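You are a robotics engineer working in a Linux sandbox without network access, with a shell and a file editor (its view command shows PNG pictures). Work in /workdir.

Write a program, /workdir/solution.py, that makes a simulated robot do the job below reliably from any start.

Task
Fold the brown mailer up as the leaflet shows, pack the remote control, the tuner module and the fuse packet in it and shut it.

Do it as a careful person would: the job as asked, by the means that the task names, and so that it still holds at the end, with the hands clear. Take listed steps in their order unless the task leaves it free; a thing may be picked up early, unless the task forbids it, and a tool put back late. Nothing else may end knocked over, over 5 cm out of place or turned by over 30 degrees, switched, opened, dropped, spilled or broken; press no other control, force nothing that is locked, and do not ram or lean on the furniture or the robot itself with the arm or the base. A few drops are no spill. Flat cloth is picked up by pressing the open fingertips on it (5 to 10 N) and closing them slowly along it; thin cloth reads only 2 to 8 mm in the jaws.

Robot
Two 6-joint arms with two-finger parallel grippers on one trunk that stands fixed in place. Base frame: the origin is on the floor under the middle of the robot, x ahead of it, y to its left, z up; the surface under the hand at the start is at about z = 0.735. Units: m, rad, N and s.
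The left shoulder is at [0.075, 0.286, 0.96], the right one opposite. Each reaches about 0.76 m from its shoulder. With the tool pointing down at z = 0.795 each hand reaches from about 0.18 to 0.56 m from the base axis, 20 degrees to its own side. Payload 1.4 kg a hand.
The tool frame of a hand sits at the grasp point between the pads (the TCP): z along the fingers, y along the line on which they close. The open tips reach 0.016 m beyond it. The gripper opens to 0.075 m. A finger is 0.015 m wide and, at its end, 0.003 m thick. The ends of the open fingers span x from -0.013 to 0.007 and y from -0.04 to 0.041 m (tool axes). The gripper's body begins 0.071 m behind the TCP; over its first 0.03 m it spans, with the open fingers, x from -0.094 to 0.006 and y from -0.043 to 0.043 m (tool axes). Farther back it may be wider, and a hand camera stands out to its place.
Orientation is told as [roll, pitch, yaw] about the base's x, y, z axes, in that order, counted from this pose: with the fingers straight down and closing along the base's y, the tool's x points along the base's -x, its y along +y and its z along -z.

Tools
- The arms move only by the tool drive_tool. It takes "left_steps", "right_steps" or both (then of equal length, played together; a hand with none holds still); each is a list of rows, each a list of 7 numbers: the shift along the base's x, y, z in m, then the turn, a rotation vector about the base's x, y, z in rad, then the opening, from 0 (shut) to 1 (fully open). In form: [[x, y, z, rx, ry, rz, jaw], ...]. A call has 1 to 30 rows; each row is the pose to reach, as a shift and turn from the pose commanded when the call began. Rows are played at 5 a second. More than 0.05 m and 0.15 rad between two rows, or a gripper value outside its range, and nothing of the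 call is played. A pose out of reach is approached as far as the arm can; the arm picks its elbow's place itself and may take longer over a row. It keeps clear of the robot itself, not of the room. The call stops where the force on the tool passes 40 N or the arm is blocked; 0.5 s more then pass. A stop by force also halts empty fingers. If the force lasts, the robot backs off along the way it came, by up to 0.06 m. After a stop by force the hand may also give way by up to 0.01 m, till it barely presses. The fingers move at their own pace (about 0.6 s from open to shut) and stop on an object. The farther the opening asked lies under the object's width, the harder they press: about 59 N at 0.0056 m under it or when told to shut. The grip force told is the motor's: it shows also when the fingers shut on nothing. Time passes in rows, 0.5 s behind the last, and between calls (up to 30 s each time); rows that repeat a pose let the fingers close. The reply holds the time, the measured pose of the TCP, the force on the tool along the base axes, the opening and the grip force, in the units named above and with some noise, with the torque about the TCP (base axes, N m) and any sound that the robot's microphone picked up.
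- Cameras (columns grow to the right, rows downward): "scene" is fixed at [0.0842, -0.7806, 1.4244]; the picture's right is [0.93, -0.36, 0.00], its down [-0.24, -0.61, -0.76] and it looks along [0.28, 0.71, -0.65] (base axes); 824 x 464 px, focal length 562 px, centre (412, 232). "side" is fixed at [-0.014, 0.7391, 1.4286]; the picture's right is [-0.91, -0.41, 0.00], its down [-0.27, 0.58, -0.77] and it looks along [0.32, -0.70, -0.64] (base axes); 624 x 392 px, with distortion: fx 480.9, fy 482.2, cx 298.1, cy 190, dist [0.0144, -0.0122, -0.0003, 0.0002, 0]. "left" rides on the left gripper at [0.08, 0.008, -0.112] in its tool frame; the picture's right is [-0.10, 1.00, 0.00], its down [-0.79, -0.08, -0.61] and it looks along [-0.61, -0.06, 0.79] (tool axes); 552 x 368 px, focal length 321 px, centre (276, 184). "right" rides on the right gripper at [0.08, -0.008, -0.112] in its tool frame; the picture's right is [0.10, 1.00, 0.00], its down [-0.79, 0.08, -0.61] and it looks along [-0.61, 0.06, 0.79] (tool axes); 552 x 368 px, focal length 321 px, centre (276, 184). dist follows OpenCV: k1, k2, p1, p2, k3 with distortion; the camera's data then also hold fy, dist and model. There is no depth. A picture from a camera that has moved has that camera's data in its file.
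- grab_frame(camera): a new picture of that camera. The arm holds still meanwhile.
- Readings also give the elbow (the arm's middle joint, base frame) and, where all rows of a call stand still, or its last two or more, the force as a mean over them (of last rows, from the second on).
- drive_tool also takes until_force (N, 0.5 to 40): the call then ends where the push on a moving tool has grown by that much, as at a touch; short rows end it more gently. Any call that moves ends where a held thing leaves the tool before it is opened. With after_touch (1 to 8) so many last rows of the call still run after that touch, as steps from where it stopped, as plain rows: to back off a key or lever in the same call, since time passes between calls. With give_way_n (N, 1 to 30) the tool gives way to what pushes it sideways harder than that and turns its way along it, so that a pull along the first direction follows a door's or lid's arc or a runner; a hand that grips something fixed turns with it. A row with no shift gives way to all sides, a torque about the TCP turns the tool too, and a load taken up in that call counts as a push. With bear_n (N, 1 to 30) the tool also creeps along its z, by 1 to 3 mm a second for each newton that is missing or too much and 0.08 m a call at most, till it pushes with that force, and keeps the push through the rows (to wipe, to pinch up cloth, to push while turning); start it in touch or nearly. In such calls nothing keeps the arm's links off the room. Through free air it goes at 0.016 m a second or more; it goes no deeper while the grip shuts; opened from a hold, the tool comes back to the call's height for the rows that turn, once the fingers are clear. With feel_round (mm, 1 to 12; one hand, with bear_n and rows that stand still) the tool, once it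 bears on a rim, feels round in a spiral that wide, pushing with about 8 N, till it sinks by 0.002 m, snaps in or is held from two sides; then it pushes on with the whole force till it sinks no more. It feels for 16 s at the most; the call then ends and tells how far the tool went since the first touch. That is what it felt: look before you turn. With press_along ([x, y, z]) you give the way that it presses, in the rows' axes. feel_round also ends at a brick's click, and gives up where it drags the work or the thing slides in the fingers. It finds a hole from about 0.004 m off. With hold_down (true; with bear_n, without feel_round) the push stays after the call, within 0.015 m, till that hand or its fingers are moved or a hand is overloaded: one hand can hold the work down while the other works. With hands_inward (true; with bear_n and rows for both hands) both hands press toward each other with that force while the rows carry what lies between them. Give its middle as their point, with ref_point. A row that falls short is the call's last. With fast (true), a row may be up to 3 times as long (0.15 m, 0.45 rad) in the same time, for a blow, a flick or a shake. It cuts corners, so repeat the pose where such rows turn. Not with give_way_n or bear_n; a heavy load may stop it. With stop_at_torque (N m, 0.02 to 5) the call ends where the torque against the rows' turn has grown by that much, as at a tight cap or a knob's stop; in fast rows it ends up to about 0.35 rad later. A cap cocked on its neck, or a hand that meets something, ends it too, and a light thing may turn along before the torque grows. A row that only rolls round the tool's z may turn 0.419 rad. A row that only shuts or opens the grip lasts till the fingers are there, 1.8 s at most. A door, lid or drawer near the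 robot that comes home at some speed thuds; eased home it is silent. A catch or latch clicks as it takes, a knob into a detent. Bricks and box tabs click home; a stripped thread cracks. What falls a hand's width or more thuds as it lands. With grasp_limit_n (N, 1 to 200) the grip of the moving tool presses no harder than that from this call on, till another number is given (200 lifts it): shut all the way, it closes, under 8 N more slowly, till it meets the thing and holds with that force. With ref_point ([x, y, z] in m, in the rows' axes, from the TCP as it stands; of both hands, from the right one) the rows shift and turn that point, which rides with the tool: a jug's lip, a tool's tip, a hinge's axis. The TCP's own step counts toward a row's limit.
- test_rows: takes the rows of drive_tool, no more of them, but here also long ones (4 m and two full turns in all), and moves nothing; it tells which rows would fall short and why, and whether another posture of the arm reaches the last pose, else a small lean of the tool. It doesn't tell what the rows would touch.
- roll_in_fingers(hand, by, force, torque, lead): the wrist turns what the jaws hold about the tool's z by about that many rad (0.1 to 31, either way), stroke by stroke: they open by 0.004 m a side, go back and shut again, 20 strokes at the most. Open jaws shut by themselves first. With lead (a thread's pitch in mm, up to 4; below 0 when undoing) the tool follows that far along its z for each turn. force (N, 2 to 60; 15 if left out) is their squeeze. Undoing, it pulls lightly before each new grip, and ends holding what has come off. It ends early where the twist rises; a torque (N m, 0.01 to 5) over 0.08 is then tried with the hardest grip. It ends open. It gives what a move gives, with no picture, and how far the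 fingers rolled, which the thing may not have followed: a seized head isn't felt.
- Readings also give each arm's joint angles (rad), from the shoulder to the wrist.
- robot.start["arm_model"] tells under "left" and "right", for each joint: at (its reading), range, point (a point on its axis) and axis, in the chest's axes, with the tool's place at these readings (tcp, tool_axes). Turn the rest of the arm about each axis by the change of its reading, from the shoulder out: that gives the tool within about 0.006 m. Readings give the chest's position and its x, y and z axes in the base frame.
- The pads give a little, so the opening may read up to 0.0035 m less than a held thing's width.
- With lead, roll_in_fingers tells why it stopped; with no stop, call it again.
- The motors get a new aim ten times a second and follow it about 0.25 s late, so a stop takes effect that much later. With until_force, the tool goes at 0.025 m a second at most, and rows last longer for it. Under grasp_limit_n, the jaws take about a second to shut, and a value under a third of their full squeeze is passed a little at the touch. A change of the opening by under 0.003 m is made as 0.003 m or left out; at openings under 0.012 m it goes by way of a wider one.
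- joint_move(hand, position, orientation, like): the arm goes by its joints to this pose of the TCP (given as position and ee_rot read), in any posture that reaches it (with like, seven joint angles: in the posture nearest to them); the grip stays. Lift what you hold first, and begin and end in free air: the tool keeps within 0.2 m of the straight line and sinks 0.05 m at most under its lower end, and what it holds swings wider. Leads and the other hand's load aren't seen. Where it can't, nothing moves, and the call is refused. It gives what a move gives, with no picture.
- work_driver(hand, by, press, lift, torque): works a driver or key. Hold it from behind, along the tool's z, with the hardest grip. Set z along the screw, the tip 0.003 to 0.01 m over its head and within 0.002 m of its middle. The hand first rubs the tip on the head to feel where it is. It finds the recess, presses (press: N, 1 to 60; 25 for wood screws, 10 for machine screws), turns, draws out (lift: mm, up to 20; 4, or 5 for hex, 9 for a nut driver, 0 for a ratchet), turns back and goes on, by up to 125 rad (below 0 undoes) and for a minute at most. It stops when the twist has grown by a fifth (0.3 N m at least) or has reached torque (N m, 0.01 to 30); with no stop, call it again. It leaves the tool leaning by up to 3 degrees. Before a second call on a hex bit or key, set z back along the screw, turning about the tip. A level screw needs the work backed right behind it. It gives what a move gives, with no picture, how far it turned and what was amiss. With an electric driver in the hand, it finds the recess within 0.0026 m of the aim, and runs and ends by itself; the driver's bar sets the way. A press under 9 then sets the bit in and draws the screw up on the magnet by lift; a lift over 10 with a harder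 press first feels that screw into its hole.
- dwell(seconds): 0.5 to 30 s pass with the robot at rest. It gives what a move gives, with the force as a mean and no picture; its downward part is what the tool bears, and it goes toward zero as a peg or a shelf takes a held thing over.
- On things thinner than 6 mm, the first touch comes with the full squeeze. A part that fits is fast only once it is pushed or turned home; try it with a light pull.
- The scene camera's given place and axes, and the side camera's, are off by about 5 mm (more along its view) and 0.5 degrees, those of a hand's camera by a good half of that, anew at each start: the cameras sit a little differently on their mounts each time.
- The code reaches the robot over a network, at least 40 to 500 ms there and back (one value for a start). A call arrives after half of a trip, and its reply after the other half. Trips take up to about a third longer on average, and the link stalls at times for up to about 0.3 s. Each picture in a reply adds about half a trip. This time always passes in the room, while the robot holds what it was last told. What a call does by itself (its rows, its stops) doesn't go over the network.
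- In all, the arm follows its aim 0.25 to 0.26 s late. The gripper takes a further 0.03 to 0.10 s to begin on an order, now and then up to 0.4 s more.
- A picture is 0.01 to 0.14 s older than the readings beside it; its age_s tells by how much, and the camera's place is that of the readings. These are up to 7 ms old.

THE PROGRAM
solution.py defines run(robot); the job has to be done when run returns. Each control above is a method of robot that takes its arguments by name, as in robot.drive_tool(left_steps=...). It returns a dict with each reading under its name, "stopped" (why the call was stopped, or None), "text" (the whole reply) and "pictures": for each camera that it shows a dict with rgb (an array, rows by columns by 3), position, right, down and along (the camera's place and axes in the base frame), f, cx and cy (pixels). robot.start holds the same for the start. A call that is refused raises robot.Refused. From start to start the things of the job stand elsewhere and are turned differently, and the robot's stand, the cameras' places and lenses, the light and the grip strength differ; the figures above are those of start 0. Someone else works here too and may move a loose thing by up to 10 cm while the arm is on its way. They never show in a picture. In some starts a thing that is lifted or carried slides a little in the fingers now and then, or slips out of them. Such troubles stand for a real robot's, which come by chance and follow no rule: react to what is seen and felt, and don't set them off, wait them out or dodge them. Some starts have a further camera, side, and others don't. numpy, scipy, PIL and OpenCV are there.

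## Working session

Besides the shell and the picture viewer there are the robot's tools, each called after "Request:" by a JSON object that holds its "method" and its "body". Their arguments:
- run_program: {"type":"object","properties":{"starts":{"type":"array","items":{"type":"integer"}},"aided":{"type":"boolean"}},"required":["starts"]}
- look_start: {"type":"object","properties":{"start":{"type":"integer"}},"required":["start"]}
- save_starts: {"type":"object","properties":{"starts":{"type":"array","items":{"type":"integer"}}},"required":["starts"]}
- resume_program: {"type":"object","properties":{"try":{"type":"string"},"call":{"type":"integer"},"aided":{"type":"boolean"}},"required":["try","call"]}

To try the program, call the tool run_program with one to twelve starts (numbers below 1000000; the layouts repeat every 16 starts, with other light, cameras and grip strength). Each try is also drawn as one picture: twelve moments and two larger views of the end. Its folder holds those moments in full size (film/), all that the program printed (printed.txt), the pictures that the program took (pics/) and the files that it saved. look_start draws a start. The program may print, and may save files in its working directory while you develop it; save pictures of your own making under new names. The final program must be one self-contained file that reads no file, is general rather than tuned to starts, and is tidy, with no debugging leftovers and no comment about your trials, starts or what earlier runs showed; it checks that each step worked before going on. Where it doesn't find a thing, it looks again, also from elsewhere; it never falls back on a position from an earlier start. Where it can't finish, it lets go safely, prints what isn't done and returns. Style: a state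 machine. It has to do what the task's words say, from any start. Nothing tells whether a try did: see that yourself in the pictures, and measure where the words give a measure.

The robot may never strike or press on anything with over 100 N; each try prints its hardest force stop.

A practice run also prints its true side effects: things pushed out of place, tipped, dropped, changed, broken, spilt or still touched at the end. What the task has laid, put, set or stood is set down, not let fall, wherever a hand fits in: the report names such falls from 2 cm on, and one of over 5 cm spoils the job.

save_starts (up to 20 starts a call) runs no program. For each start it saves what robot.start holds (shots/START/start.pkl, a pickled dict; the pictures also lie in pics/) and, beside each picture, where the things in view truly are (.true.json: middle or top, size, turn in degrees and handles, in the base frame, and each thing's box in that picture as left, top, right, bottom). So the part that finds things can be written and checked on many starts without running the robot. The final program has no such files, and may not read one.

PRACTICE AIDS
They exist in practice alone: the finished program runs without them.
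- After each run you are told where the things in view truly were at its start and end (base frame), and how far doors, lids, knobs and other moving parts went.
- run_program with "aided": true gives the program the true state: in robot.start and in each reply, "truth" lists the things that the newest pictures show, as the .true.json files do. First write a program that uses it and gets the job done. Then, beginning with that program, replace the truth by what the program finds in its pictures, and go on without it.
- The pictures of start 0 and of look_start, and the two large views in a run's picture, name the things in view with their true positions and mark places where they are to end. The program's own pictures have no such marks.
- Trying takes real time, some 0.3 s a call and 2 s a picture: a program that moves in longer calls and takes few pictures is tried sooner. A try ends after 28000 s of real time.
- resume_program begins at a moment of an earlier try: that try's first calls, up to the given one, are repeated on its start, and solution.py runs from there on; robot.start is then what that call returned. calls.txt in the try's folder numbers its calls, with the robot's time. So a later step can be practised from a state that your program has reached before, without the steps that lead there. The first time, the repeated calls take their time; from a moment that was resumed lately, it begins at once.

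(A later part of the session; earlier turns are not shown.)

```bash
cd /workdir/dev; cat ops.py
```

```text
# ---------------------------------------------------------------- the job
X, Y, Z = np.eye(3)
OTHER = {"left": "right", "right": "left"}
WORK_X = 0.39
LID_X = 0.405
HAND_PARTS = np.array([(0.092, 0, -0.143), (-0.085, 0.03, -0.1), (-0.085, -0.03, -0.1), (0, 0.045, -0.08), (0, -0.045, -0.08)])
THINGS = {"remote control": (0.042, 0.146), "tuner module": (0.046, 0.092), "fuse packet": (0.040, 0.062)}


def across(out=0.0, pitch=0.0):
    """Left tool axes, closing along y, camera toward the robot; the hand leans outward and toward the robot."""
    return rx(-np.radians(out)) @ ry(-np.radians(pitch)) @ DOWN


def along(out=0.0, pitch=0.0):
    """Left tool axes, closing along x, camera outward; the hand leans outward and toward the robot."""
    return ry(-np.radians(pitch)) @ rx(-np.radians(out)) @ rz(-np.pi / 2) @ DOWN


def at(x, y, z):
    return np.array([x, y, z]) / 1000


def sole(R):
    """How far the lowest corner of the shut fingertips lies under their middle."""
    return -min((R @ at(x, y, 1))[2] for x in (-6, 7) for y in (-3, 3)) * Z


class Job:
    def __init__(self, rig):
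        self.rig, self.go = rig, rig.go
        self.angles = dict.fromkeys(PANELS, 0.0)

    def park(self, hands, rise=60):
        hands = [hands] if hands in HANDS else hands
        ways = {}
        for hand in hands:
            p, R = self.rig.at(hand, True)
            rest = Way(at(-60, 205, 185), rz(0.42) @ along(22), 0.075, speed=0.25, swing=True)
            ways[hand] = [Way(rows=2), Way(p + unit(Z - R[:, 2]) * rise / 1000), rest if hand == "left" else rest.mirrored()]
        self.rig.move(ways)

    def hold(self, hand, x, y):
        R = along(33)
        p = at(x, y, 3) + sole(R)
        self.go(hand, Way(p + 0.07 * Z, R, 0.07, speed=0.25, swing=True), Way(p + 0.012 * Z), Way(p, speed=0.05),
                Way(force=-22 * Z, rows=2))

    def pry(self, hands, hinge, inward, length, R, push=6.0, start=0.0, top=55, moment=0.04):
        """Lifts a flat panel by pushing on its edge, so that it keeps a slope that a finger gets under."""
        start, top = np.radians([start, top])
        depth = np.clip(length * np.sin(start), 0, 0.022)

        def edge(angle):
            return hinge + length * (Z * np.sin(angle) - inward * np.cos(angle)) - 0.002 * inward - depth * Z + sole(R)

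        def load(angle):
            lift = moment / length * min(1, (angle - start) / (0.25 + start))
            return inward * (push * np.cos(angle) + lift * np.sin(angle)) + Z * (lift * np.cos(angle) - push * np.sin(angle))

        first = edge(start) - 0.01 * inward
        self.go(hands, Way(first + 0.035 * Z, R, 0, speed=0.25, swing=True), Way(first + 0.01 * Z),
                Way(first, force=-3 * Z, speed=0.05), Way(edge(start), force=3.5 * inward - 3 * Z, speed=0.04),
                Way(force=5 * inward - 2 * Z, rows=2), Way(force=push * inward - 2 * Z, rows=push // 4), Way(force=load(start)),
                *[Way(edge(a), force=load(a), speed=0.05) for a in np.linspace(start, top, 6)[1:]],
                Way(edge(top) - 0.02 * inward), Way(first + 0.03 * Z))

    def front_wall(self, hand):
        for _ in range(7):
            angle = self.angles["front"]
            if angle > 22:
                break
            if angle < 2.5:
                self.pry(hand, at(-56.5, 60, 0), X, 0.0705, along(12, -8), 12, 0, 35, 0.22)
            else:
                self.pry(hand, at(-56.5, 60, 0), X, 0.0705, along(12, -5), 7, angle, 64, 0.22)
            self.see()
        self.overfold_front(hand)
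        self.see()

    def overfold_front(self, hand):
        start = self.angles["front"]

        def push(angle, R, share=1.0):
            turn = ry(np.radians(angle))
            if angle < 90:
                p, force = on("front", at(-127, 60, 1.5), {"front": angle}) - at(3, 0, 22), (3, 0, 3.1)
            else:
                p, force = on("front", at(-108, 60, -3), {"front": angle}), (1, 0, 5)
            return Way(p + sole(R), R, force=turn @ force * share, speed=0.08)

        R = along(12, -4)
        first = push(start, R).p
        self.go(hand, Way(first + at(-10, 0, 25), R, 0, speed=0.25, swing=True), Way(first - 0.008 * X, speed=0.06),
                Way(first, force=3 * X, speed=0.04, rows=2),
                *[push(a, R) for a in np.linspace(start, 88, 6)[1:]], *[push(a, along(25, 5)) for a in (105, 122, 138)],
                Way(force=6 * (X - Z), rows=15), *[push(a, along(25, 5), 0) for a in (125, 100)],
                Way(at(-85, 60, 60)))

    def front_ear(self, hand):
        def pin(x, y, z, gap, pitch, **more):
            R = along(30, pitch)
            return Way(at(x, y, z) - R[:, 1] * gap / 2000, R, gap / 1000, speed=0.08, **more)

        self.go(hand, Way(at(-95, 135, 55), along(30, 20), 0, speed=0.25, swing=True), pin(-74, 134, 16, 0, 20),
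                pin(-55, 134, 16, 0, 20), pin(-35, 126, 16, 0, 14), pin(-24, 112, 18, 0, 4), pin(-21, 104, 22, 64, 0),
                pin(-21, 84, 26, 64, 0), pin(-28, 68, 28, 52, 0), pin(-40, 60, 28, 32, 0), pin(-52, 60, 28, 8, 0),
                Way(rows=5), pin(-36, 62, 28, 44, 0), pin(-22, 82, 28, 60, 0), pin(-22, 112, 28, 60, 0))
        self.see()

    def back_ear(self, hand):
        name = hand + " back ear"
        pitch = next(p for p in range(0, 41, 5) if self.rig.reaches(hand, Way(at(105, 110, 0), across(-18, p))))
        for _ in range(4):
            if self.angles[name] > 12:
                break
            self.pry(hand, at(86, 95, 0), -Y, 0.051, across(-18, pitch), start=self.angles[name], top=60)
            self.see()

        def face(angle, off=3):
            return Way(on("left back ear", at(86, 134, -off), {"left back ear": angle}), speed=0.09)

        R = across(38, pitch)
        self.go(hand, Way(at(86, 158, 4) + sole(R), R), Way(at(86, 139, 4) + sole(R), speed=0.06),
                *[face(a) for a in np.linspace(30, 172, 7)], Way(force=-3 * Z, rows=5),
                *[face(a, 6) for a in (150, 120, 90, 65)], Way(at(80, 150, 80)))
        self.see()

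    def pry_side(self, hand):
        for _ in range(4):
            bend = self.angles[hand + " top"] + self.angles[hand + " inner"]
            if bend > 24:
                break
            self.pry(hand, at(0, 174, 0), -Y, 0.07, across(-18), start=bend, top=76, moment=0.07)
            self.see()

    def ear_grip(self, wall, slant, back=0.0, out=20, **more):
        """Waypoint of a hand on a back ear, with the fingers at a slant to the back wall's normal."""
        R = ry(-np.radians(wall)) @ across(out, -slant)
        p = on("left back ear", at(94, 117, 1.5), {"back": wall, "left back ear": 90 - out})
        return Way(p - back * R[:, 2], R, **more)

    def raise_back(self):
        """Raises the back wall by its ears in two strokes, and ends pressing the ears down on the base."""
        grip, rig = self.ear_grip, self.rig

        def widest(wall, back):
            return next(s for s in np.arange(42, -40, -2)
                        if all(rig.reaches(hand, grip(wall, s), grip(wall, s, back, 12)) for hand in HANDS))

        def stroke(start, top, slant):
            return [grip(a, slant, force=-2 * Z, torque=-0.16 * Y, rows=2) for a in np.linspace(start, top, 6)[1:]]

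        wall = self.angles["back"]
        slant = widest(wall, 0.04)
        self.go(HANDS, grip(wall, slant - 8, 0.055, 12, gap=0.04, speed=0.25, swing=True), grip(wall, slant, 0.02, 12),
                grip(wall, slant, speed=0.06), Way(gap=0, rows=4))
        while slant < 36:
            top = slant + 54
            self.go(HANDS, *stroke(wall, top, slant), *[grip(a, slant) for a in np.linspace(top, 0.5 * top, 3)[1:]])
            wall = 0.5 * top
            lifted = Way(grip(wall, slant).p + 0.006 * Z, speed=0.06)
            self.go(HANDS, lifted)
            rig.pose = np.array([WORK_X, rig.pose[1], 0])
            self.go(HANDS, lifted, grip(wall, slant))
            slant = widest(wall, 0)
            for hand in HANDS:
                self.go(hand, Way(gap=0.02, rows=2), grip(wall, slant), Way(gap=0, rows=4))
            self.see()
        self.go(HANDS, *stroke(wall, 87, slant), grip(87, slant, 0, 2, force=-9 * Z, torque=-0.05 * Y, rows=2))
        self.see({'back': 87})

    def roll_side(self, hand):
        """Pushes the outer wall upright and backs it with one finger while the other rolls the inner wall down."""
        def corner(outer, top, inner, pitch=34, back=0.0, push=(0, 0)):
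            angles = {"left outer": outer, "left top": top, "left inner": inner}
            upper = on("left inner", at(14, 227, -1), angles)
            span = on("left outer", at(14, 123, 0), angles) - upper
            gap, R = min(0.07, np.linalg.norm(span)), across(min(56, np.degrees(np.arctan2(-span[2], span[1]))), pitch)
            return Way(upper + R[:, 1] * gap / 2 + back * Y, R, gap, (0, -push[0], -push[1]), speed=0.06 + 2 * back, rows=2)

        outer, top, inner = (self.angles[f"{hand} {name}"] for name in ("outer", "top", "inner"))
        self.go(hand, corner(outer, top, inner, 15, 0.05), corner(outer, top, inner, 20, 0.015),
                corner(outer + 8, 8, inner + 7, 25, push=(1, 0)), corner(65, 10, 34, push=(1, 0)), corner(89, 10, 36, push=(2, 1)),
                corner(89, 12, 62, push=(2, 3)), corner(89, 15, 85, push=(2, 3)), corner(89, 17, 105, push=(2, 3)),
                corner(89, 22, 120, push=(2, 3)), corner(89, 40, 120, push=(2, 3)), self.astride(2, 14, z=26))
        self.see()

    def slide(self, shift):
        """Pushes the flat blank along x by the edges of both side flaps."""
        way, R = np.sign(shift) * X, along(8, -14 * np.sign(shift))
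        start = at(0, 205, 0) - 0.064 * way + sole(R)
        end = start + (0.0095 + abs(shift)) * way
        self.go(HANDS, Way(start + 0.04 * Z, R, 0, speed=0.25, swing=True), Way(start + 0.01 * Z),
                Way(start, force=-2.5 * Z, speed=0.05), Way(force=2.5 * (way - Z)), Way(end, force=2.5 * (way - Z), speed=0.05),
                Way(force=2.5 * (way - Z), rows=2), Way(end - 0.01 * way + 0.004 * Z), Way(end - 0.01 * way + 0.04 * Z))

    def pinch_front(self, hand):
        """Holds the front wall upright and the mailer down."""
        def grip(wall, rise=0.0, **more):
            return Way(on("front", at(-90, 42, 1.5), {"front": wall}) + rise * Z, along(35, 90 - wall), **more)

        wall = self.angles["front"]
        self.go(hand, grip(wall - 8, 0.06, gap=0.05, speed=0.25, swing=True), grip(wall), Way(gap=0, rows=4),
                grip(86, rows=2), Way(force=-14 * Z, rows=2))

    def lift_side(self, hand):
        """Creases an outer wall by carrying its inner wall up and part of the way back."""
        def grip(outer, bend, back=0.0, **more):
            R = across(90 - outer - bend, 22)
            p = on("left inner", at(-14, 220, 1.5), {"left outer": outer, "left top": 5, "left inner": bend - 5})
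            return Way(p - back * R[:, 2], R, **more)

        outer = self.angles[hand + " outer"]
        bend = max(36 - outer, self.angles[hand + " top"] + self.angles[hand + " inner"])
        self.go(hand, grip(outer, bend + 8, 0.05, gap=0.04, speed=0.25, swing=True), grip(outer, bend, 0.034),
                grip(outer, bend, speed=0.08), Way(gap=0, rows=4),
                *[grip(a, b, force=rx(np.radians(a)) @ (0, 0, 2)) for a, b in np.linspace((outer, bend), (82, 8), 7)[1:]],
                Way(rows=2), grip(60, 18), grip(36, 24), Way(gap=0.04, rows=2), grip(36, 24, 0.055), Way(at(-30, 240, 135)))
        self.see({hand + ' outer': 37, hand + ' top': 3, hand + ' inner': 19})

    def astride(self, force, gap, rows=3, z=15):
        """Waypoint of a hand astride a side wall, with its palm bearing on the wall's top."""
        R = across(0, 34)
        return Way(at(14, 98.5 - gap / 2, z), R, gap / 1000, (0, -1, -force),
                   np.cross(R @ at(7, 0, -79), -force * Z) * (z < 20), rows=rows)

    def clasp(self, hand):
        """Keeps both long walls upright: one finger pushes the front wall, the other bears on the back ear."""
        R, force = along(54, 10) @ rz(np.pi), np.array([8, -2.5, -18])
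        self.go(hand, Way(at(-50, 130, 125), across(35, 20), 0.075, speed=0.25, swing=True),
                Way(at(-50, 90, 105), R, speed=0.25, swing=True), Way(at(-50, 65, 67)),
                Way(at(-23, 65, 62), force=X, speed=0.05), Way(force=X, rows=2), Way(at(-23, 65, 51), force=2 * X - 5 * Z, speed=0.03),
                Way(at(-22, 52, 51), force=(3, -2, -8), speed=0.03), Way(force=force, rows=3))
        self.see()
        self.lean(hand, force, 0.071)

    def lean(self, hand, force, gap=None):
        """Makes a hand exert a force at the place where it has got to."""
        self.rig.move({hand: [Way(*self.rig.at(hand), gap, force * [1, SIDE[hand], 1], rows=2)]})

    def pinch_back(self, hand):
        grip = self.ear_grip
        self.go(hand, Way(at(-10, 100, 135), across(0, 35), 0.04, speed=0.2), grip(87, 42, 0.045, 0), grip(87, 42, 0, 0, speed=0.08),
                Way(gap=0, rows=4), Way(force=-9 * Z, torque=-0.05 * Y, rows=2))

    def let_go(self, hands, gap=0.03):
        self.go(hands, Way(gap=gap, rows=2))
        self.park(hands)

    def lock_side(self, hand):
        """Works the top crease, brings the tabs over their slots without clamping, and presses till they click."""
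        press, self.rig.heard = self.astride, ""
        for gap in (9.7, 9.5, 9.9, 9.6, 9.3, 10.1, 9.7, 9.0):
            self.go(hand, press(15, 14), press(15, 34, 1), press(28, 34), press(28, 34, 4), press(3, 34, 2), press(3, 14),
                    press(3, gap, 1), press(3, gap))
            self.go(hand, press(30, gap, 6), press(30, gap, 2), press(28, 17, 1), press(28, 17, 5), press(10, 17))
            if "click" in self.rig.heard:
                return
        raise Trouble("the tabs do not click home")

    def choose_grasp(self, hand, p, yaw):
        """The most upright axes with which a hand reaches a lying thing across its width, and their lean."""
        origin, B = place(self.rig.pose)
        arm, margin = self.rig.arms[hand], 0.02 * unit([p[0] - 0.06, p[1] - 0.3 * SIDE[hand], 0])
        options = [(abs(lean - 5) + 2.5 * abs(tilt) - 4 * np.cos(yaw + turn), lean, tilt, turn)
                   for lean in range(-20, 41, 5) for tilt in range(-25, 26, 5) for turn in (0, np.pi)]
        for _, lean, tilt, turn in sorted(options):
            R = rz(yaw + turn) @ across(tilt, lean)
            parts = p + HAND_PARTS @ R.T
            near = np.abs((parts - origin) @ B)
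            if (parts[:, 0].min() > 0.19 and not np.any((near[:, 0] < 0.095) & (near[:, 1] < 0.185))
                    and all(arm.solve(p + shift, R, 0.1) is not None for shift in (0, margin, margin + 0.05 * Z))):
                return B.T @ (p - origin), B.T @ R, lean
        raise Trouble("a thing lies out of reach")

    def pack(self, name, level):
        width = THINGS[name][0]
        spot, yaw = self.find(name)
        hand = "left" if spot[1] > self.rig.pose[1] else "right"
        p, R, lean = self.choose_grasp(hand, np.append(spot, BOARD_Z + 0.002), yaw)
        p = p + sole(R) + abs(R[2, 1]) * width / 2 * Z
        beside = at(-30, 280, 115)
        self.go(hand, Way(beside, gap=0.075, speed=0.25))
        self.rig.move({hand: [Way(p + 0.05 * Z, R, speed=0.25, swing=True), Way(p + 0.015 * Z), Way(p, speed=0.05),
                              Way(gap=width - 0.006, rows=3), Way(rows=2), Way(p + 0.05 * Z)]})
        R = along(lean, 12)
        rest = at(12, 0, 9 + 16 * level) + sole(R)
        self.go(hand, Way(beside, R, speed=0.2, swing=True), Way(at(-6, 0, 100), speed=0.2))
        self.go(hand, Way(rest + 0.012 * Z), Way(rest, force=-3 * Z, speed=0.04), Way(force=-3 * Z, rows=2),
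                Way(gap=width + 0.008), Way(rows=2), Way(at(-6, 0, 100)), Way(at(-30, 150, 120), speed=0.25))
        self.park(hand, 0)
        self.see()

    def edge_grip(self, panel, point, slant, angles, back=0.0, **more):
        """Waypoint of a hand whose jaws take the lid's flap or wing between them, from above and outside."""
        angles = {"back": 90, **angles}
        slant = np.radians(slant)
        R = folded(angles)[panel][0] @ rz(slant) @ tool(-X, Y)
        return Way(on(panel, point, angles) - back * R[:, 2], R, **more)

    def crease_flap(self, hand):
        def grip(flap, back=0.0, **more):
            return self.edge_grip("flap", at(270, 35, 1.5), 50, {"flap": flap}, back, **more)

        load = {"force": (1, 0, -5), "torque": -0.24 * Y}
        self.go(hand, Way(at(20, 200, 260), speed=0.25), grip(0, 0.08, gap=0.06, speed=0.25, swing=True), grip(0), Way(gap=0, rows=4),
                *[grip(a, **load) for a in np.linspace(0, 74, 8)], Way(rows=3, **load),
                *[grip(a, force=-3 * Z) for a in (60, 48, 36)], Way(gap=0.03, rows=2), grip(36, 0.07),
                Way(at(-40, 190, 240), speed=0.25))
        self.park(hand, 0)
        self.see()

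    def crease_wings(self):
        def grip(wing, back=0.0, **more):
            return self.edge_grip("left wing", at(184, 122, 1.5), 70, {"left wing": wing}, back, **more)

        self.go(HANDS, grip(0, 0.06, gap=0.06, speed=0.25, swing=True), grip(0), Way(gap=0, rows=4), Way(force=-3 * Z))
        for hand in HANDS:
            self.go(hand, *[grip(a, force=-3 * Z, torque=0.14 * Z) for a in np.linspace(0, 110, 9)[1:]],
                    Way(force=-3 * Z, torque=0.14 * Z, rows=2), *[grip(a, force=-3 * Z) for a in (95, 80, 65, 52)])
        self.go(HANDS, Way(gap=0.024, rows=2), grip(52, 0.05))
        self.see()

    def flatten_wings(self, hands):
        def pin(wing, off=0.0):
            tip = on("left wing", at(180, 130, -off), {"back": 90, "left wing": wing})
            gap, R = min(0.07, 0.062 - tip[0] + 0.012 * (wing < 110)), along(np.interp(wing, (60, 150), (58, 72)))
            return Way(tip + X * gap / 2, R, gap, speed=0.08)

        start = min(self.angles[hand + " wing"] for hand in hands)
        self.go(hands, Way(at(38, 170, 145), along(55), 0.03, speed=0.2, swing=True), pin(start, 14),
                *[pin(a) for a in (*np.linspace(start, 105, 5), 120, 135, 150, 165)], Way(rows=15))
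        self.go(hands, *[pin(a, 4) for a in (140, 115, 90)], Way(at(30, 150, 145)))
        self.park(hands, 0)
        self.see()

    def tuck(self, hand):
        """Takes the lid's end between the fingertips, so that one bends the flap in while the other leads the lid down."""
        def corner(lid, flap, pitch, force, spare=0.0, spot=283):
            angles, R = {"back": 90, "lid": lid, "flap": flap}, along(32, pitch)
            tip, crease = on("flap", at(spot, 20, 0), angles), on("lid", at(237, 20, 0), angles)
            normal = folded(angles)["lid"][0][:, 2]
            gap = (tip - crease) @ normal / -(R[:, 1] @ normal) + spare
            return Way(tip + R[:, 1] * gap / 2 + sole(along(32)), R, gap, force * (0.15 * (pitch == 0) * X - Z), speed=0.06)

        def press(lid, force, off=0.0):
            R = along(32)
            return Way(on("lid", at(208, 20, -off), {"back": 90, "lid": lid}) - 0.03 * X + sole(R), R, 0.06, -force * Z, speed=0.06)

        lid, flap = self.angles["lid"], self.angles["flap"]
        first = corner(lid, flap, 0, 0, 0.016, 288)
        self.go(hand, Way(at(-40, 170, 220), speed=0.25), Way(first.p + at(14, 30, 45), first.R, first.gap, speed=0.25, swing=True),
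                Way(first.p + at(12, 0, 2)),
                *[corner(lid + 3, a, 0, min(5, (a - flap) / 8), 0.014, 288) for a in np.linspace(flap, 108, 7)[1:]],
                corner(lid + 5, 116, 0, 5, 0.006, 285), corner(lid + 8, 119, 0, 5), corner(lid + 8, 119, 0, 5))
        self.see()
        self.go(hand, *[corner(a, 119, 0.6 * a, 3.5, -0.002) for a in (20, 30, 40, 46)])
        self.see()
        self.go(hand, *[corner(a, 119, 0.6 * a, 2.5, -0.003) for a in (54, 60, 64)])
        self.see()
        self.go(hand, press(69, 3), press(80, 5), press(91, 8), Way(force=-10 * Z, rows=10))
        self.see()
        self.go(hand, press(90, 0), press(90, 0, 50))
        self.park(hand)
        self.see()

    def centre(self):
        """Carries the tray by its side walls to where both hands reach its lid."""
        def grip(z, gap, **more):
            return Way(at(0, 94.5, z), across(4, 30), gap, **more)

        self.go(HANDS, grip(110, 0.045, speed=0.25, swing=True), grip(48, 0.045), Way(gap=0.0085, rows=1), Way(rows=3), grip(52, None))
        self.rig.pose = np.array([LID_X, 0.0, 0.0])
        self.go(HANDS, grip(52, None, speed=0.06), grip(47, None), Way(gap=0.04, rows=3), grip(100, None))
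        self.park(HANDS)
        self.see()

    def press_lid(self, hand):
        R = along(25, 3)
        p = at(-32, 10, 73) + sole(R)
        self.go(hand, Way(p + 0.07 * Z, R, 0, speed=0.25, swing=True), Way(p + 0.03 * Z), Way(p, force=-6 * Z, speed=0.05),
                Way(force=-18 * Z, rows=4), Way(force=-18 * Z, rows=5), Way(rows=2), Way(p + 0.04 * Z))
        self.park(hand)
        self.see()
```

```bash
cd /workdir/dev; cat kin.py vis.py dbg.py real.py seq.py runner.py mk.py build.sh lg.sh ed.py
```

```text
import re

import cv2
import numpy as np
from scipy.spatial.transform import Rotation as Rot

HANDS = ("left", "right")
SIDE = {"left": 1.0, "right": -1.0}
DOWN = np.diag([-1.0, 1.0, -1.0])
WRIST_TO_TCP = np.array([0.044, 0.0, 0.1663])
Q_LOW = np.array([-2.58, -1.535, -1.15, -3.106, -1.535, -2.059])
Q_HIGH = np.array([2.58, 2.059, 1.483, -0.035, 1.535, 2.059])


def rx(a):
    c, s = np.cos(a), np.sin(a)
    return np.array([[1, 0, 0], [0, c, -s], [0, s, c]])


def ry(a):
    c, s = np.cos(a), np.sin(a)
    return np.array([[c, 0, s], [0, 1, 0], [-s, 0, c]])


def rz(a):
    c, s = np.cos(a), np.sin(a)
    return np.array([[c, -s, 0], [s, c, 0], [0, 0, 1]])


def rexp(v):
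    return cv2.Rodrigues(np.asarray(v, float))[0]


def rlog(R):
    v = np.array([R[2, 1] - R[1, 2], R[0, 2] - R[2, 0], R[1, 0] - R[0, 1]]) / 2
    sine = np.linalg.norm(v)
    return v * np.arctan2(sine, (np.trace(R) - 1) / 2) / sine if sine > 1e-12 else v


def unit(v):
    v = np.asarray(v, float)
    return v / np.linalg.norm(v)


def joints_from_reading(hand, a):
    s = SIDE[hand]
    return np.array([-s * a[0], a[1], a[3] - np.pi / 2, a[4] - np.pi / 2, s * (a[5] - np.pi / 2), s * a[6]])


def chain(hand, q):
    """Points and axes of the six joints, and the tool's position and axes."""
    R1 = rz(q[0])
    p1 = np.array([0.06, 0.3 * SIDE[hand], 0.96])
    p2 = p1 + 0.02 * R1[:, 0]
    p3 = p2 + R1 @ ry(q[1]) @ [0, 0, 0.264]
    p4 = p3 + R1 @ ry(q[1] + q[2]) @ [0.245, 0, 0.06]
    R4 = R1 @ ry(q[1] + q[2] + q[3])
    p5 = p4 - 0.074 * R4[:, 2]
    R5 = R4 @ rx(q[4])
    R = R5 @ rz(q[5]) @ DOWN
    axes = np.array([R1[:, 2], R1[:, 1], R1[:, 1], R1[:, 1], R4[:, 0], R5[:, 2]])
    return np.array([p1, p2, p3, p4, p5, p5]), axes, p5 + R @ WRIST_TO_TCP, R


def fk(hand, q):
    return chain(hand, q)[2:]


def ik(hand, p, R):
    """Joint angles for a TCP pose, or None where the arm is too short for it."""
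    w = p - R @ WRIST_TO_TCP - [0.06, 0.3 * SIDE[hand], 0.96]
    q1 = np.arctan2(w[1], w[0])
    M = rz(-q1) @ R @ DOWN
    q5 = -np.arcsin(np.clip(M[1, 2], -1, 1))
    pitch = np.arctan2(M[0, 2], M[2, 2])
    q6 = np.arctan2(M[1, 0], M[1, 1])
    r = np.hypot(w[0], w[1]) - 0.02 + 0.074 * np.sin(pitch)
    z = w[2] + 0.074 * np.cos(pitch)
    upper, fore, d = 0.264, np.hypot(0.245, 0.06), np.hypot(r, z)
    if not 0.1 < d < upper + fore - 0.002:
        return None
    bend = np.arccos((d * d - upper ** 2 - fore ** 2) / (2 * upper * fore))
    q2 = np.arctan2(r, z) - np.arctan2(fore * np.sin(bend), upper + fore * np.cos(bend))
    q3 = bend - np.arctan2(0.245, 0.06)
    return np.array([q1, q2, q3, pitch - q2 - q3, q5, q6])


def gravity_torque(points, axes, R):
    """Torque of the arm's own weight about each joint."""
    links = ((1.47, (points[1] + points[2]) / 2), (0.98, (points[2] + points[3]) / 2),
             (0.47, 0.3 * points[3] + 0.7 * points[4]), (0.9, points[4] + 0.06 * R[:, 2]))
    torque = np.zeros(6)
    for j in range(1, 5):
        lever = sum(m * (c - points[j]) for m, c in links[j - 1:])
        torque[j] = 9.81 * (lever[0] * axes[j, 1] - lever[1] * axes[j, 0])
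    return torque


def tool(z, x):
    """Tool axes with the fingers along z and the camera's side toward x."""
    z = unit(z)
    x = unit(np.asarray(x, float) - z * np.dot(x, z))
    return np.array([x, np.cross(z, x), z]).T


# ---------------------------------------------------------------- pictures of the flat blank
from scipy.ndimage import gaussian_filter1d
from scipy.optimize import least_squares

BOARD_Z = 0.746
CARD = 0.003
OUTLINE = 1e-3 * np.array([
    (-127, 11), (-127, 95), (-124, 95), (-124, 121), (-109, 146), (-62, 146), (-59, 143), (-59, 98), (-57, 98),
    (-57, 169), (-52.7, 169), (-52.7, 176), (-50, 244), (-39, 244), (-38, 247), (-20, 247), (-19, 244), (19, 244),
    (20, 247), (38, 247), (39, 244), (50, 244), (52.7, 176), (52.7, 169), (57, 169), (57, 98), (59, 98), (59, 143),
    (62, 146), (109, 146), (124, 121), (124, 95), (127, 95), (129, 88), (131.5, 102), (138, 115), (155, 135),
    (176, 149), (207, 149), (230, 87), (237, 87), (237, 83), (283, 83), (295, 78), (301, 65), (301, 0)])
FINGER = 1e-3 * np.array([(8, 0, 15), (-6, 0, 15), (8, 2, 15), (-6, 2, 15), (10, 23, -53), (10, 23, -75),
                          (10, 0, -75), (-60, 0, -75), (-60, 23, -75)])
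PALM = 1e-3 * np.array([(x, y, z) for x in (12, -94) for y in (-62, 62) for z in (-64, -100)])
SEEN_TIP = np.array([0.0055, 0.0380, 0.0125])


class View:
    """A picture with its camera; for a hand's camera also the pixels that the gripper hides."""

    def __init__(self, picture):
        self.rgb = picture["rgb"]
        self.C = np.array(picture["position"], float)
        u, _, v = np.linalg.svd(np.array([picture["right"], picture["down"], picture["along"]], float).T)
        self.R = u @ v
        self.f = np.array([picture["f"], picture.get("fy", picture["f"])], float)
        self.c = np.array([picture["cx"], picture["cy"]], float) - 0.5
        self.dist = np.array(picture.get("dist", np.zeros(5)), float)
        self.smooth = cv2.GaussianBlur(self.rgb.astype(np.float32), (0, 0), 0.7)
        self.brown = self.smooth[..., 0] - self.smooth[..., 2]
        self.free = np.ones(self.rgb.shape[:2], np.float32)

    def project(self, P):
        X = (P - self.C) @ self.R
        xy = X[..., :2] / np.maximum(X[..., 2:], 1e-3)
        r2 = np.minimum((xy ** 2).sum(-1, keepdims=True), 1.5)
        return xy * (1 + self.dist[0] * r2 + self.dist[1] * r2 ** 2) * self.f + self.c

    def ray(self, uv):
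        xy = (np.asarray(uv, float) - self.c) / self.f
        return np.concatenate([xy, np.ones_like(xy[..., :1])], -1) @ self.R.T

    @staticmethod
    def sample(image, uv):
        return cv2.remap(image, np.clip(uv, -1e4, 1e4).astype(np.float32), None, cv2.INTER_LINEAR)

    def hide(self, points, margin):
        hull = cv2.convexHull(np.clip(self.project(points), -5e3, 5e3).round().astype(np.int32))
        cv2.fillConvexPoly(self.free, hull, 0)
        cv2.polylines(self.free, [hull], True, 0, 2 * margin)

    def hide_gripper(self, p, R, gap, margin):
        for s in (1, -1):
            self.hide(((FINGER + [0, gap / 2, 0]) * [1, s, 1]) @ R.T + p, margin)
        self.hide(PALM @ R.T + p, margin)


def outline_points():
    """Points along the flat blank's rim with their outward normals, without the narrow cuts."""
    points, normals = [], []
    for s in (1, -1):
        rim = OUTLINE * [1, s]
        for a, b in zip(rim[:-1], rim[1:]):
            length, t = np.linalg.norm(b - a), unit(b - a)
            for u in np.arange(0.003, length - 0.002, 0.004):
                p = a + t * u
                if not (0.056 < abs(p[0]) < 0.0605 and abs(p[1]) < 0.152):
                    points.append([p[0], p[1], CARD])
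                    normals.append([-s * t[1], s * t[0], 0])
    return np.array(points), np.array(normals)


RIM, RIM_NORMAL = outline_points()


def place(pose):
    """Origin and axes of the mailer's frame for a pose (x, y, yaw)."""
    return np.array([pose[0], pose[1], BOARD_Z]), rz(pose[2])


def search_blank(views, centre, reach, yaws):
    """Best pose of the flat blank within reach of centre, and how much of its rim shows there."""
    cell, half = 0.003, 112
    n = half + int(reach / cell)
    gx, gy = np.meshgrid(*[c + cell * np.arange(-n, n + 1) for c in centre], indexing="ij")
    ground = np.stack([gx, gy, np.full_like(gx, BOARD_Z + CARD)], -1)
    contrast = 0
    for view in views:
        uv = view.project(ground)
        free = (view.sample(view.free, uv) > 0.99).astype(np.float32)
        tint = view.sample(view.brown / (view.smooth[..., 0] + 60), uv)
        around = cv2.GaussianBlur(tint * free, (0, 0), 4) / (cv2.GaussianBlur(free, (0, 0), 4) + 1e-4)
        contrast = contrast + np.tanh((tint - around) / 0.06) * free
    best = (-1, None)
    for yaw in yaws:
        rim = np.vstack([OUTLINE, OUTLINE[::-1] * [1, -1]]) @ rz(yaw)[:2, :2].T
        shape = np.zeros((2 * half + 1,) * 2, np.float32)
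        cv2.fillPoly(shape, [((rim[:, ::-1] / cell + half) * 16).round().astype(np.int32)], 1, shift=4)
        shape -= cv2.GaussianBlur(shape, (0, 0), 3)
        score = cv2.matchTemplate(contrast, shape / np.abs(shape).sum(), cv2.TM_CCORR)
        i, j = np.unravel_index(score.argmax(), score.shape)
        if score[i, j] > best[0]:
            best = (score[i, j], np.array([gx[i + half, 0], gy[0, j + half], yaw]))
    return best[1], best[0]


def fit_camera(view, pose, reaches, loose=(0.03, 0.1)):
    """Moves the view's camera till the flat blank's rim fits; gives the fit's information matrix or None."""
    origin, B = place(pose)
    P, N = RIM @ B.T + origin, RIM_NORMAL @ B.T
    prior, moved = np.diag(np.repeat(loose, 3) ** -2.0), np.zeros(6)
    for reach in reaches:
        uv = view.project(P)
        n = (view.project(P + 1e-4 * np.cross(N, [0, 0, 1])) - uv)[:, ::-1] * [1, -1]
        n /= np.linalg.norm(n, axis=1, keepdims=True) + 1e-12
        n *= np.sign(((view.project(P + 1e-4 * N) - uv) * n).sum(1, keepdims=True))
        s = np.arange(-reach - 1, reach + 1.01, 0.25)
        line = uv[:, None] + n[:, None] * s[:, None]
        free = view.sample(view.free, line) > 0.99
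        free = cv2.erode(free.astype(np.uint8), np.ones((1, 13), np.uint8))
        drop = -4 * gaussian_filter1d(view.sample(view.brown, line), 2.5, axis=1, order=1) * free
        k = (drop * np.exp(-0.3 * (s / reach) ** 2)).argmax(1)
        strength, shown = drop[np.arange(len(k)), k], free[:, len(s) // 2] > 0
        if shown.sum() < 40:
            return None
        ok = shown & (np.abs(s[k]) < reach) & (strength > max(2.0, 0.4 * np.percentile(strength[shown], 75)))
        shifts = [np.broadcast_to(e, P.shape) for e in np.eye(3)] + [np.cross(e, P - view.C) for e in np.eye(3)]
        J = np.array([((view.project(P - 1e-5 * d) - uv) * n).sum(1) * 1e5 for d in shifts]).T[ok]
        miss, step, scale = s[k][ok], np.zeros(6), max(reach / 5, 0.5)
        for spread in (3, 2, 1, 1):
            w = 1 / (1 + ((miss - J @ step) / (spread * scale)) ** 2) / (2.5 * scale) ** 2
            info = J.T @ (J * w[:, None]) + prior
            step = np.linalg.solve(info, J.T @ (w * miss) - prior @ moved)
        moved += step
        view.C, view.R = view.C + step[:3], rexp(step[3:]) @ view.R
    good = (np.abs(miss - J @ step) < 1.0).sum()
    return info if good > max(60, 0.4 * shown.sum()) else None


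def find_tips(views, mount_p, mount_R):
    """Where a hand's camera sits in its tool frame, from the open fingertips in several of its pictures."""
    card = np.max([v.brown / np.percentile(v.brown, 90) for v in views], axis=0)
    view, rows, aims = views[0], [], []
    for s in (1, -1):
        tip = SEEN_TIP * [1, s, 1]
        X = (np.array([tip, tip + [-0.006, 0.002 * s, -0.02]]) - mount_p) @ mount_R
        near, root = X[:, :2] / X[:, 2:] * view.f + view.c
        t = unit(near - root)
        a, b = np.meshgrid(np.arange(-45, 30, 0.25), np.arange(-35, 35.1, 0.5), indexing="ij")
        uv = near + a[..., None] * t + b[..., None] * [t[1], -t[0]]
        patch = View.sample(card, uv)
        labels = cv2.connectedComponents((patch < 0.55 * np.median(patch[-120:])).astype(np.uint8))[1]
        counts = np.bincount(labels[0], minlength=2)[1:]
        finger = labels == counts.argmax() + 1
        end = np.nonzero(finger.any(1))[0]
        if counts.max() == 0 or not 60 < end[-1] < len(patch) - 8:
            return None
        apex = uv[end[-1] - 6][finger[end[-1] - 6]].mean(0) + 1.5 * t
        d = unit(mount_R @ np.append((apex - view.c) / view.f, 1))
        rows.append(np.eye(3) - np.outer(d, d))
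        aims.append(rows[-1] @ tip)
    found = np.linalg.lstsq(np.vstack(rows), np.concatenate(aims), rcond=None)[0]
    return found if np.linalg.norm(found - mount_p) < 0.014 else None


import pickle,time
SHORT={'front wall':'front','back wall':'back','lid':'lid','tuck flap':'flap'}
for h in HANDS: SHORT.update({h+' front ear':h+' front ear',h+' back ear':h+' back ear',h+' lid wing':h+' wing',h+' outer wall':h+' outer',h+' wall top':h+' top',h+' inner wall':h+' inner'})
class Spy:
    """Development wrapper: logs every call with the truth."""
    verbose=False
    def __init__(s,robot,f=None):
        s._r=robot;s.start=robot.start;s.Refused=robot.Refused;s.f=f or open('log.txt','w');s.p=None if f else open('log.pkl','wb');s.T={};s.t=0;s.n=0;s._see(robot.start);s.shown={}
        s._d('start',{},robot.start)
    def _d(s,*x):
        if s.p: pickle.dump(x,s.p);s.p.flush()
    def _see(s,r):
        s.fresh={SHORT.get(t['name'].replace('brown mailer ',''),t['name']):t for t in r.get('truth',[])};s.T.update(s.fresh);s.t=r.get('t',s.t)
    def __getattr__(s,n):
        def f(**k):
            s.n+=1;r=getattr(s._r,n)(**k);s._see(r);s._d(n,k,r)
            if n not in('grab_frame','test_rows'):
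                ex=[l for l in r['text'].split('\n') if not l.startswith(('t:','left_','right_','chest','stop')) and 'allow a turn' not in l]
                if s.verbose: s.say('   ',s.angles(),*[h[0]+mm(np.array(r[h+'_contact_force'])/1e3)+'%.0f'%(r[h+'_finger_gap']*1e3) for h in HANDS])
                if ex or r['stopped']: s.say('!',r['stopped'] or '',*ex)
            return r
        return f
    def say(s,*a): print('%.0f'%s.t,*a,file=s.f,flush=True)
    def dump(s,tag,x): s._d('note',tag,x)
    def angles(s):
        o=[]
        for k,t in s.T.items():
            if 'now' in t and abs(t['now']-s.shown.get(k,0))>2.5: s.shown[k]=t['now'];o.append((''.join(w[0] for w in k.split()) if ' ' in k else k)+'=%.0f'%t['now'])
        return ' '.join(o)
    def pose(s): b=s.T['brown mailer'];return np.array([*b['centre'][:2],np.radians((b['yaw']+180)%180-90)])
def mm(v): return '('+','.join('%.0f'%(x*1e3) for x in v)+')'
def note(g,tag):
    r=g.robot;p=r.pose();b=r.T['brown mailer']
    r.say(tag,*[h[0]+mm(g.at(h)[0]-g.at(h,True)[0])+'F'+mm(g.arms[h].force_read/1e3) for h in HANDS],mm([*p[:2],b['centre'][2]-.747]),'%.0f'%np.degrees(p[2]),r.angles())


import inspect
class J(Job):
    side=False;cams=('scene','left','right')
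    def find(s,n):t=s.rig.robot.T[n];return np.array(t['centre'][:2])+getattr(s,'offset',np.zeros(3))[:2],np.radians(t['yaw']+90)
    def see(s,expect={},**k):
        r=s.rig.robot;g=s.rig
        V={c:g.look(c) for c in s.cams+('side',)*s.side};r.dwell(seconds=.5)
        g.pose=r.pose()+s.offset;s.angles.update(expect);s.angles.update({k:t['now'] for k,t in r.fresh.items() if 'now' in t});tag=inspect.stack()[1].function;note(g,tag)
        r.dump('see',dict(tag=tag,fresh=list(r.fresh),pose=g.pose,angles=dict(s.angles),cams={c:(v.C,v.R) for c,v in V.items()},arms={h:(a.q,a.heading,a.errors,a.gap_read) for h,a in g.arms.items()}))
def begin(robot):
    r=Spy(robot);g=Rig(r);j=J(g);g.calibrate();j.side='side' in robot.start['pictures'];j.offset=g.pose-r.pose();r.say('offset',mm(j.offset))
    return r,g,j,tuple((r.pose()[:2]*1e3).round().astype(int))
STEPS=dict(
slide="""
j.H='left' if g.pose[1]>0 else 'right';j.W=OTHER[j.H];dx=min(.035,np.clip(g.pose[0],.355,.39)-g.pose[0])
if abs(dx)>.008:j.slide(dx);j.park(HANDS);j.see()""",
side1='j.hold(W,40,50);j.back_ear(H);j.pry_side(H);j.park(HANDS);j.see()',
side2='j.hold(H,58,48);j.back_ear(W);j.pry_side(W);j.park(W)',
front='j.front_wall(W)',
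fear1='j.pinch_front(W);j.park(H);j.see();j.front_ear(H);j.park(H)',
fear2='j.go(W,Way(gap=.04,rows=2));j.park(W);j.see();j.pinch_front(H);j.see();j.front_ear(W);j.let_go(H);j.park(W)',
back='j.see();j.raise_back()',
lift1='j.let_go(W);j.see();j.lift_side(W);j.pinch_back(W)',
clasp='j.let_go(H);j.see();j.clasp(H);j.see();j.go(W,Way(gap=.03,rows=2),j.ear_grip(87,42,.045,0),Way(at(-10,100,140),across(0,30)),Way(at(-30,240,140),across(30,20),speed=.2));j.see()',
roll1='j.roll_side(W)',
press1='j.lock_side(W)',
roll2='j.park(H);j.see();j.lift_side(H);j.roll_side(H)',
press2='j.lock_side(H)',
free='j.go(HANDS,Way(at(14,94,22),gap=.04,rows=3),Way(at(0,97,95),across(4,34)));j.park(HANDS);j.see()',
pack='[j.pack(n,i) for i,n in enumerate(THINGS)]',
centre='if np.hypot(g.pose[0]-LID_X,g.pose[1])>.03:j.centre()',
flap='j.crease_flap(H)',
wings='j.crease_wings()',
wings2='j.flatten_wings(HANDS)',
tuck='j.tuck(H)',
shut='if j.angles["lid"]<88:j.press_lid(H)',
)
import traceback,base64
def run(robot):
    names=list(STEPS)
    if STATE:
        r=Spy(robot);g=Rig.__new__(Rig);g.robot=r;j=J(g);A,G,JJ,r.T,r.n=pickle.loads(base64.b64decode(STATE));g.__dict__.update(G);j.__dict__.update(JJ);g.arms={}
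        for h in HANDS:g.arms[h]=Arm.__new__(Arm);g.arms[h].__dict__.update({'wanted':A[h]['command'],'unsure':False,**A[h]})
    else:
        r,g,j,key=begin(robot);j.key=key;j.park(HANDS,0)
    def save(n):r.dump('state',(n,r.n,base64.b64encode(pickle.dumps(({h:a.__dict__ for h,a in g.arms.items()},{k:v for k,v in g.__dict__.items() if k not in('robot','arms')},{k:v for k,v in j.__dict__.items() if k not in('rig','go')},r.T,r.n))).decode()))
    exec(PRE)
    try:
        for i in range(names.index(FIRST),names.index(LAST)+1):
            save(names[i]);r.say('==',names[i],r.n)
            exec(STEPS[names[i]],dict(globals(),r=r,g=g,j=j,H=getattr(j,'H',0),W=getattr(j,'W',0)))
        save('after '+LAST);r.say('== end',r.n)
    except Exception as e:
        r.say('TROUBLE',repr(e),[f.name for f in traceback.extract_tb(e.__traceback__)][2:]);j.see()
"""mk.py FIRST LAST [RUN]: builds solution.py for these steps, resuming from the state that RUN saved."""
import sys,os
from tr import load
a=sys.argv;state=None;exec(open('seq.py').read());names=list(STEPS)
if len(a)>3:
    n,k,state=next(x[2] for x in load(f'../runs/{a[3]}/log.pkl') if x[:2]==('note','state') and x[2][0] in(a[4:] or (a[1],'after '+names[names.index(a[1])-1])));print('call',k)
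open('../solution.py','w').write(''.join(open(f+'.py').read() for f in 'kin model vis arm ops dbg real seq runner'.split())+f'FIRST,LAST,STATE={a[1]!r},{a[2]!r},{state!r}\nPRE={os.environ.get("PRE","")!r}\n')
cd /workdir/dev; cat kin.py model.py vis.py arm.py ops.py dbg.py real.py $1 > ../solution.py
# lg.sh RUN [lines]: compact logs of all starts of a run
for d in /workdir/runs/$1*; do echo "-- $(basename $d)"; sed -E 's/ l\([^)]*\)F\([^)]*\) r\([^)]*\)F\([^)]*\)//; s/<module>/./; s/\(the readings.*//; s/; the commanded pose.*//' $d/log.txt | grep -v '==' | grep -vE '^[0-9]+ \. \([^)]*\) -?[0-9]+ $' | tail -n ${2:-99} | cut -c1-250; done
"""put('name', text): replaces a method in ops.py, or adds it at the end."""
import re
def put(text,f='/workdir/dev/ops.py'):
    s=open(f).read()
    for m in re.split(r'(?m)^(?=    def )',text.strip('\n')+'\n')[1:]:
        name=re.match(r'    def (\w+)',m).group(1);m=m.rstrip('\n')+'\n'
        k=re.search(r'(?ms)^    def %s\(.*?(?=\n    def |\n\n\S|\Z)'%name,s)
        s=s[:k.start()]+m+s[k.end():] if k else s.rstrip('\n')+'\n\n'+m
    open(f,'w').write(s)
def sub(a,b,f='/workdir/dev/ops.py'):
    s=open(f).read();assert a in s,a;open(f,'w').write(s.replace(a,b))
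```

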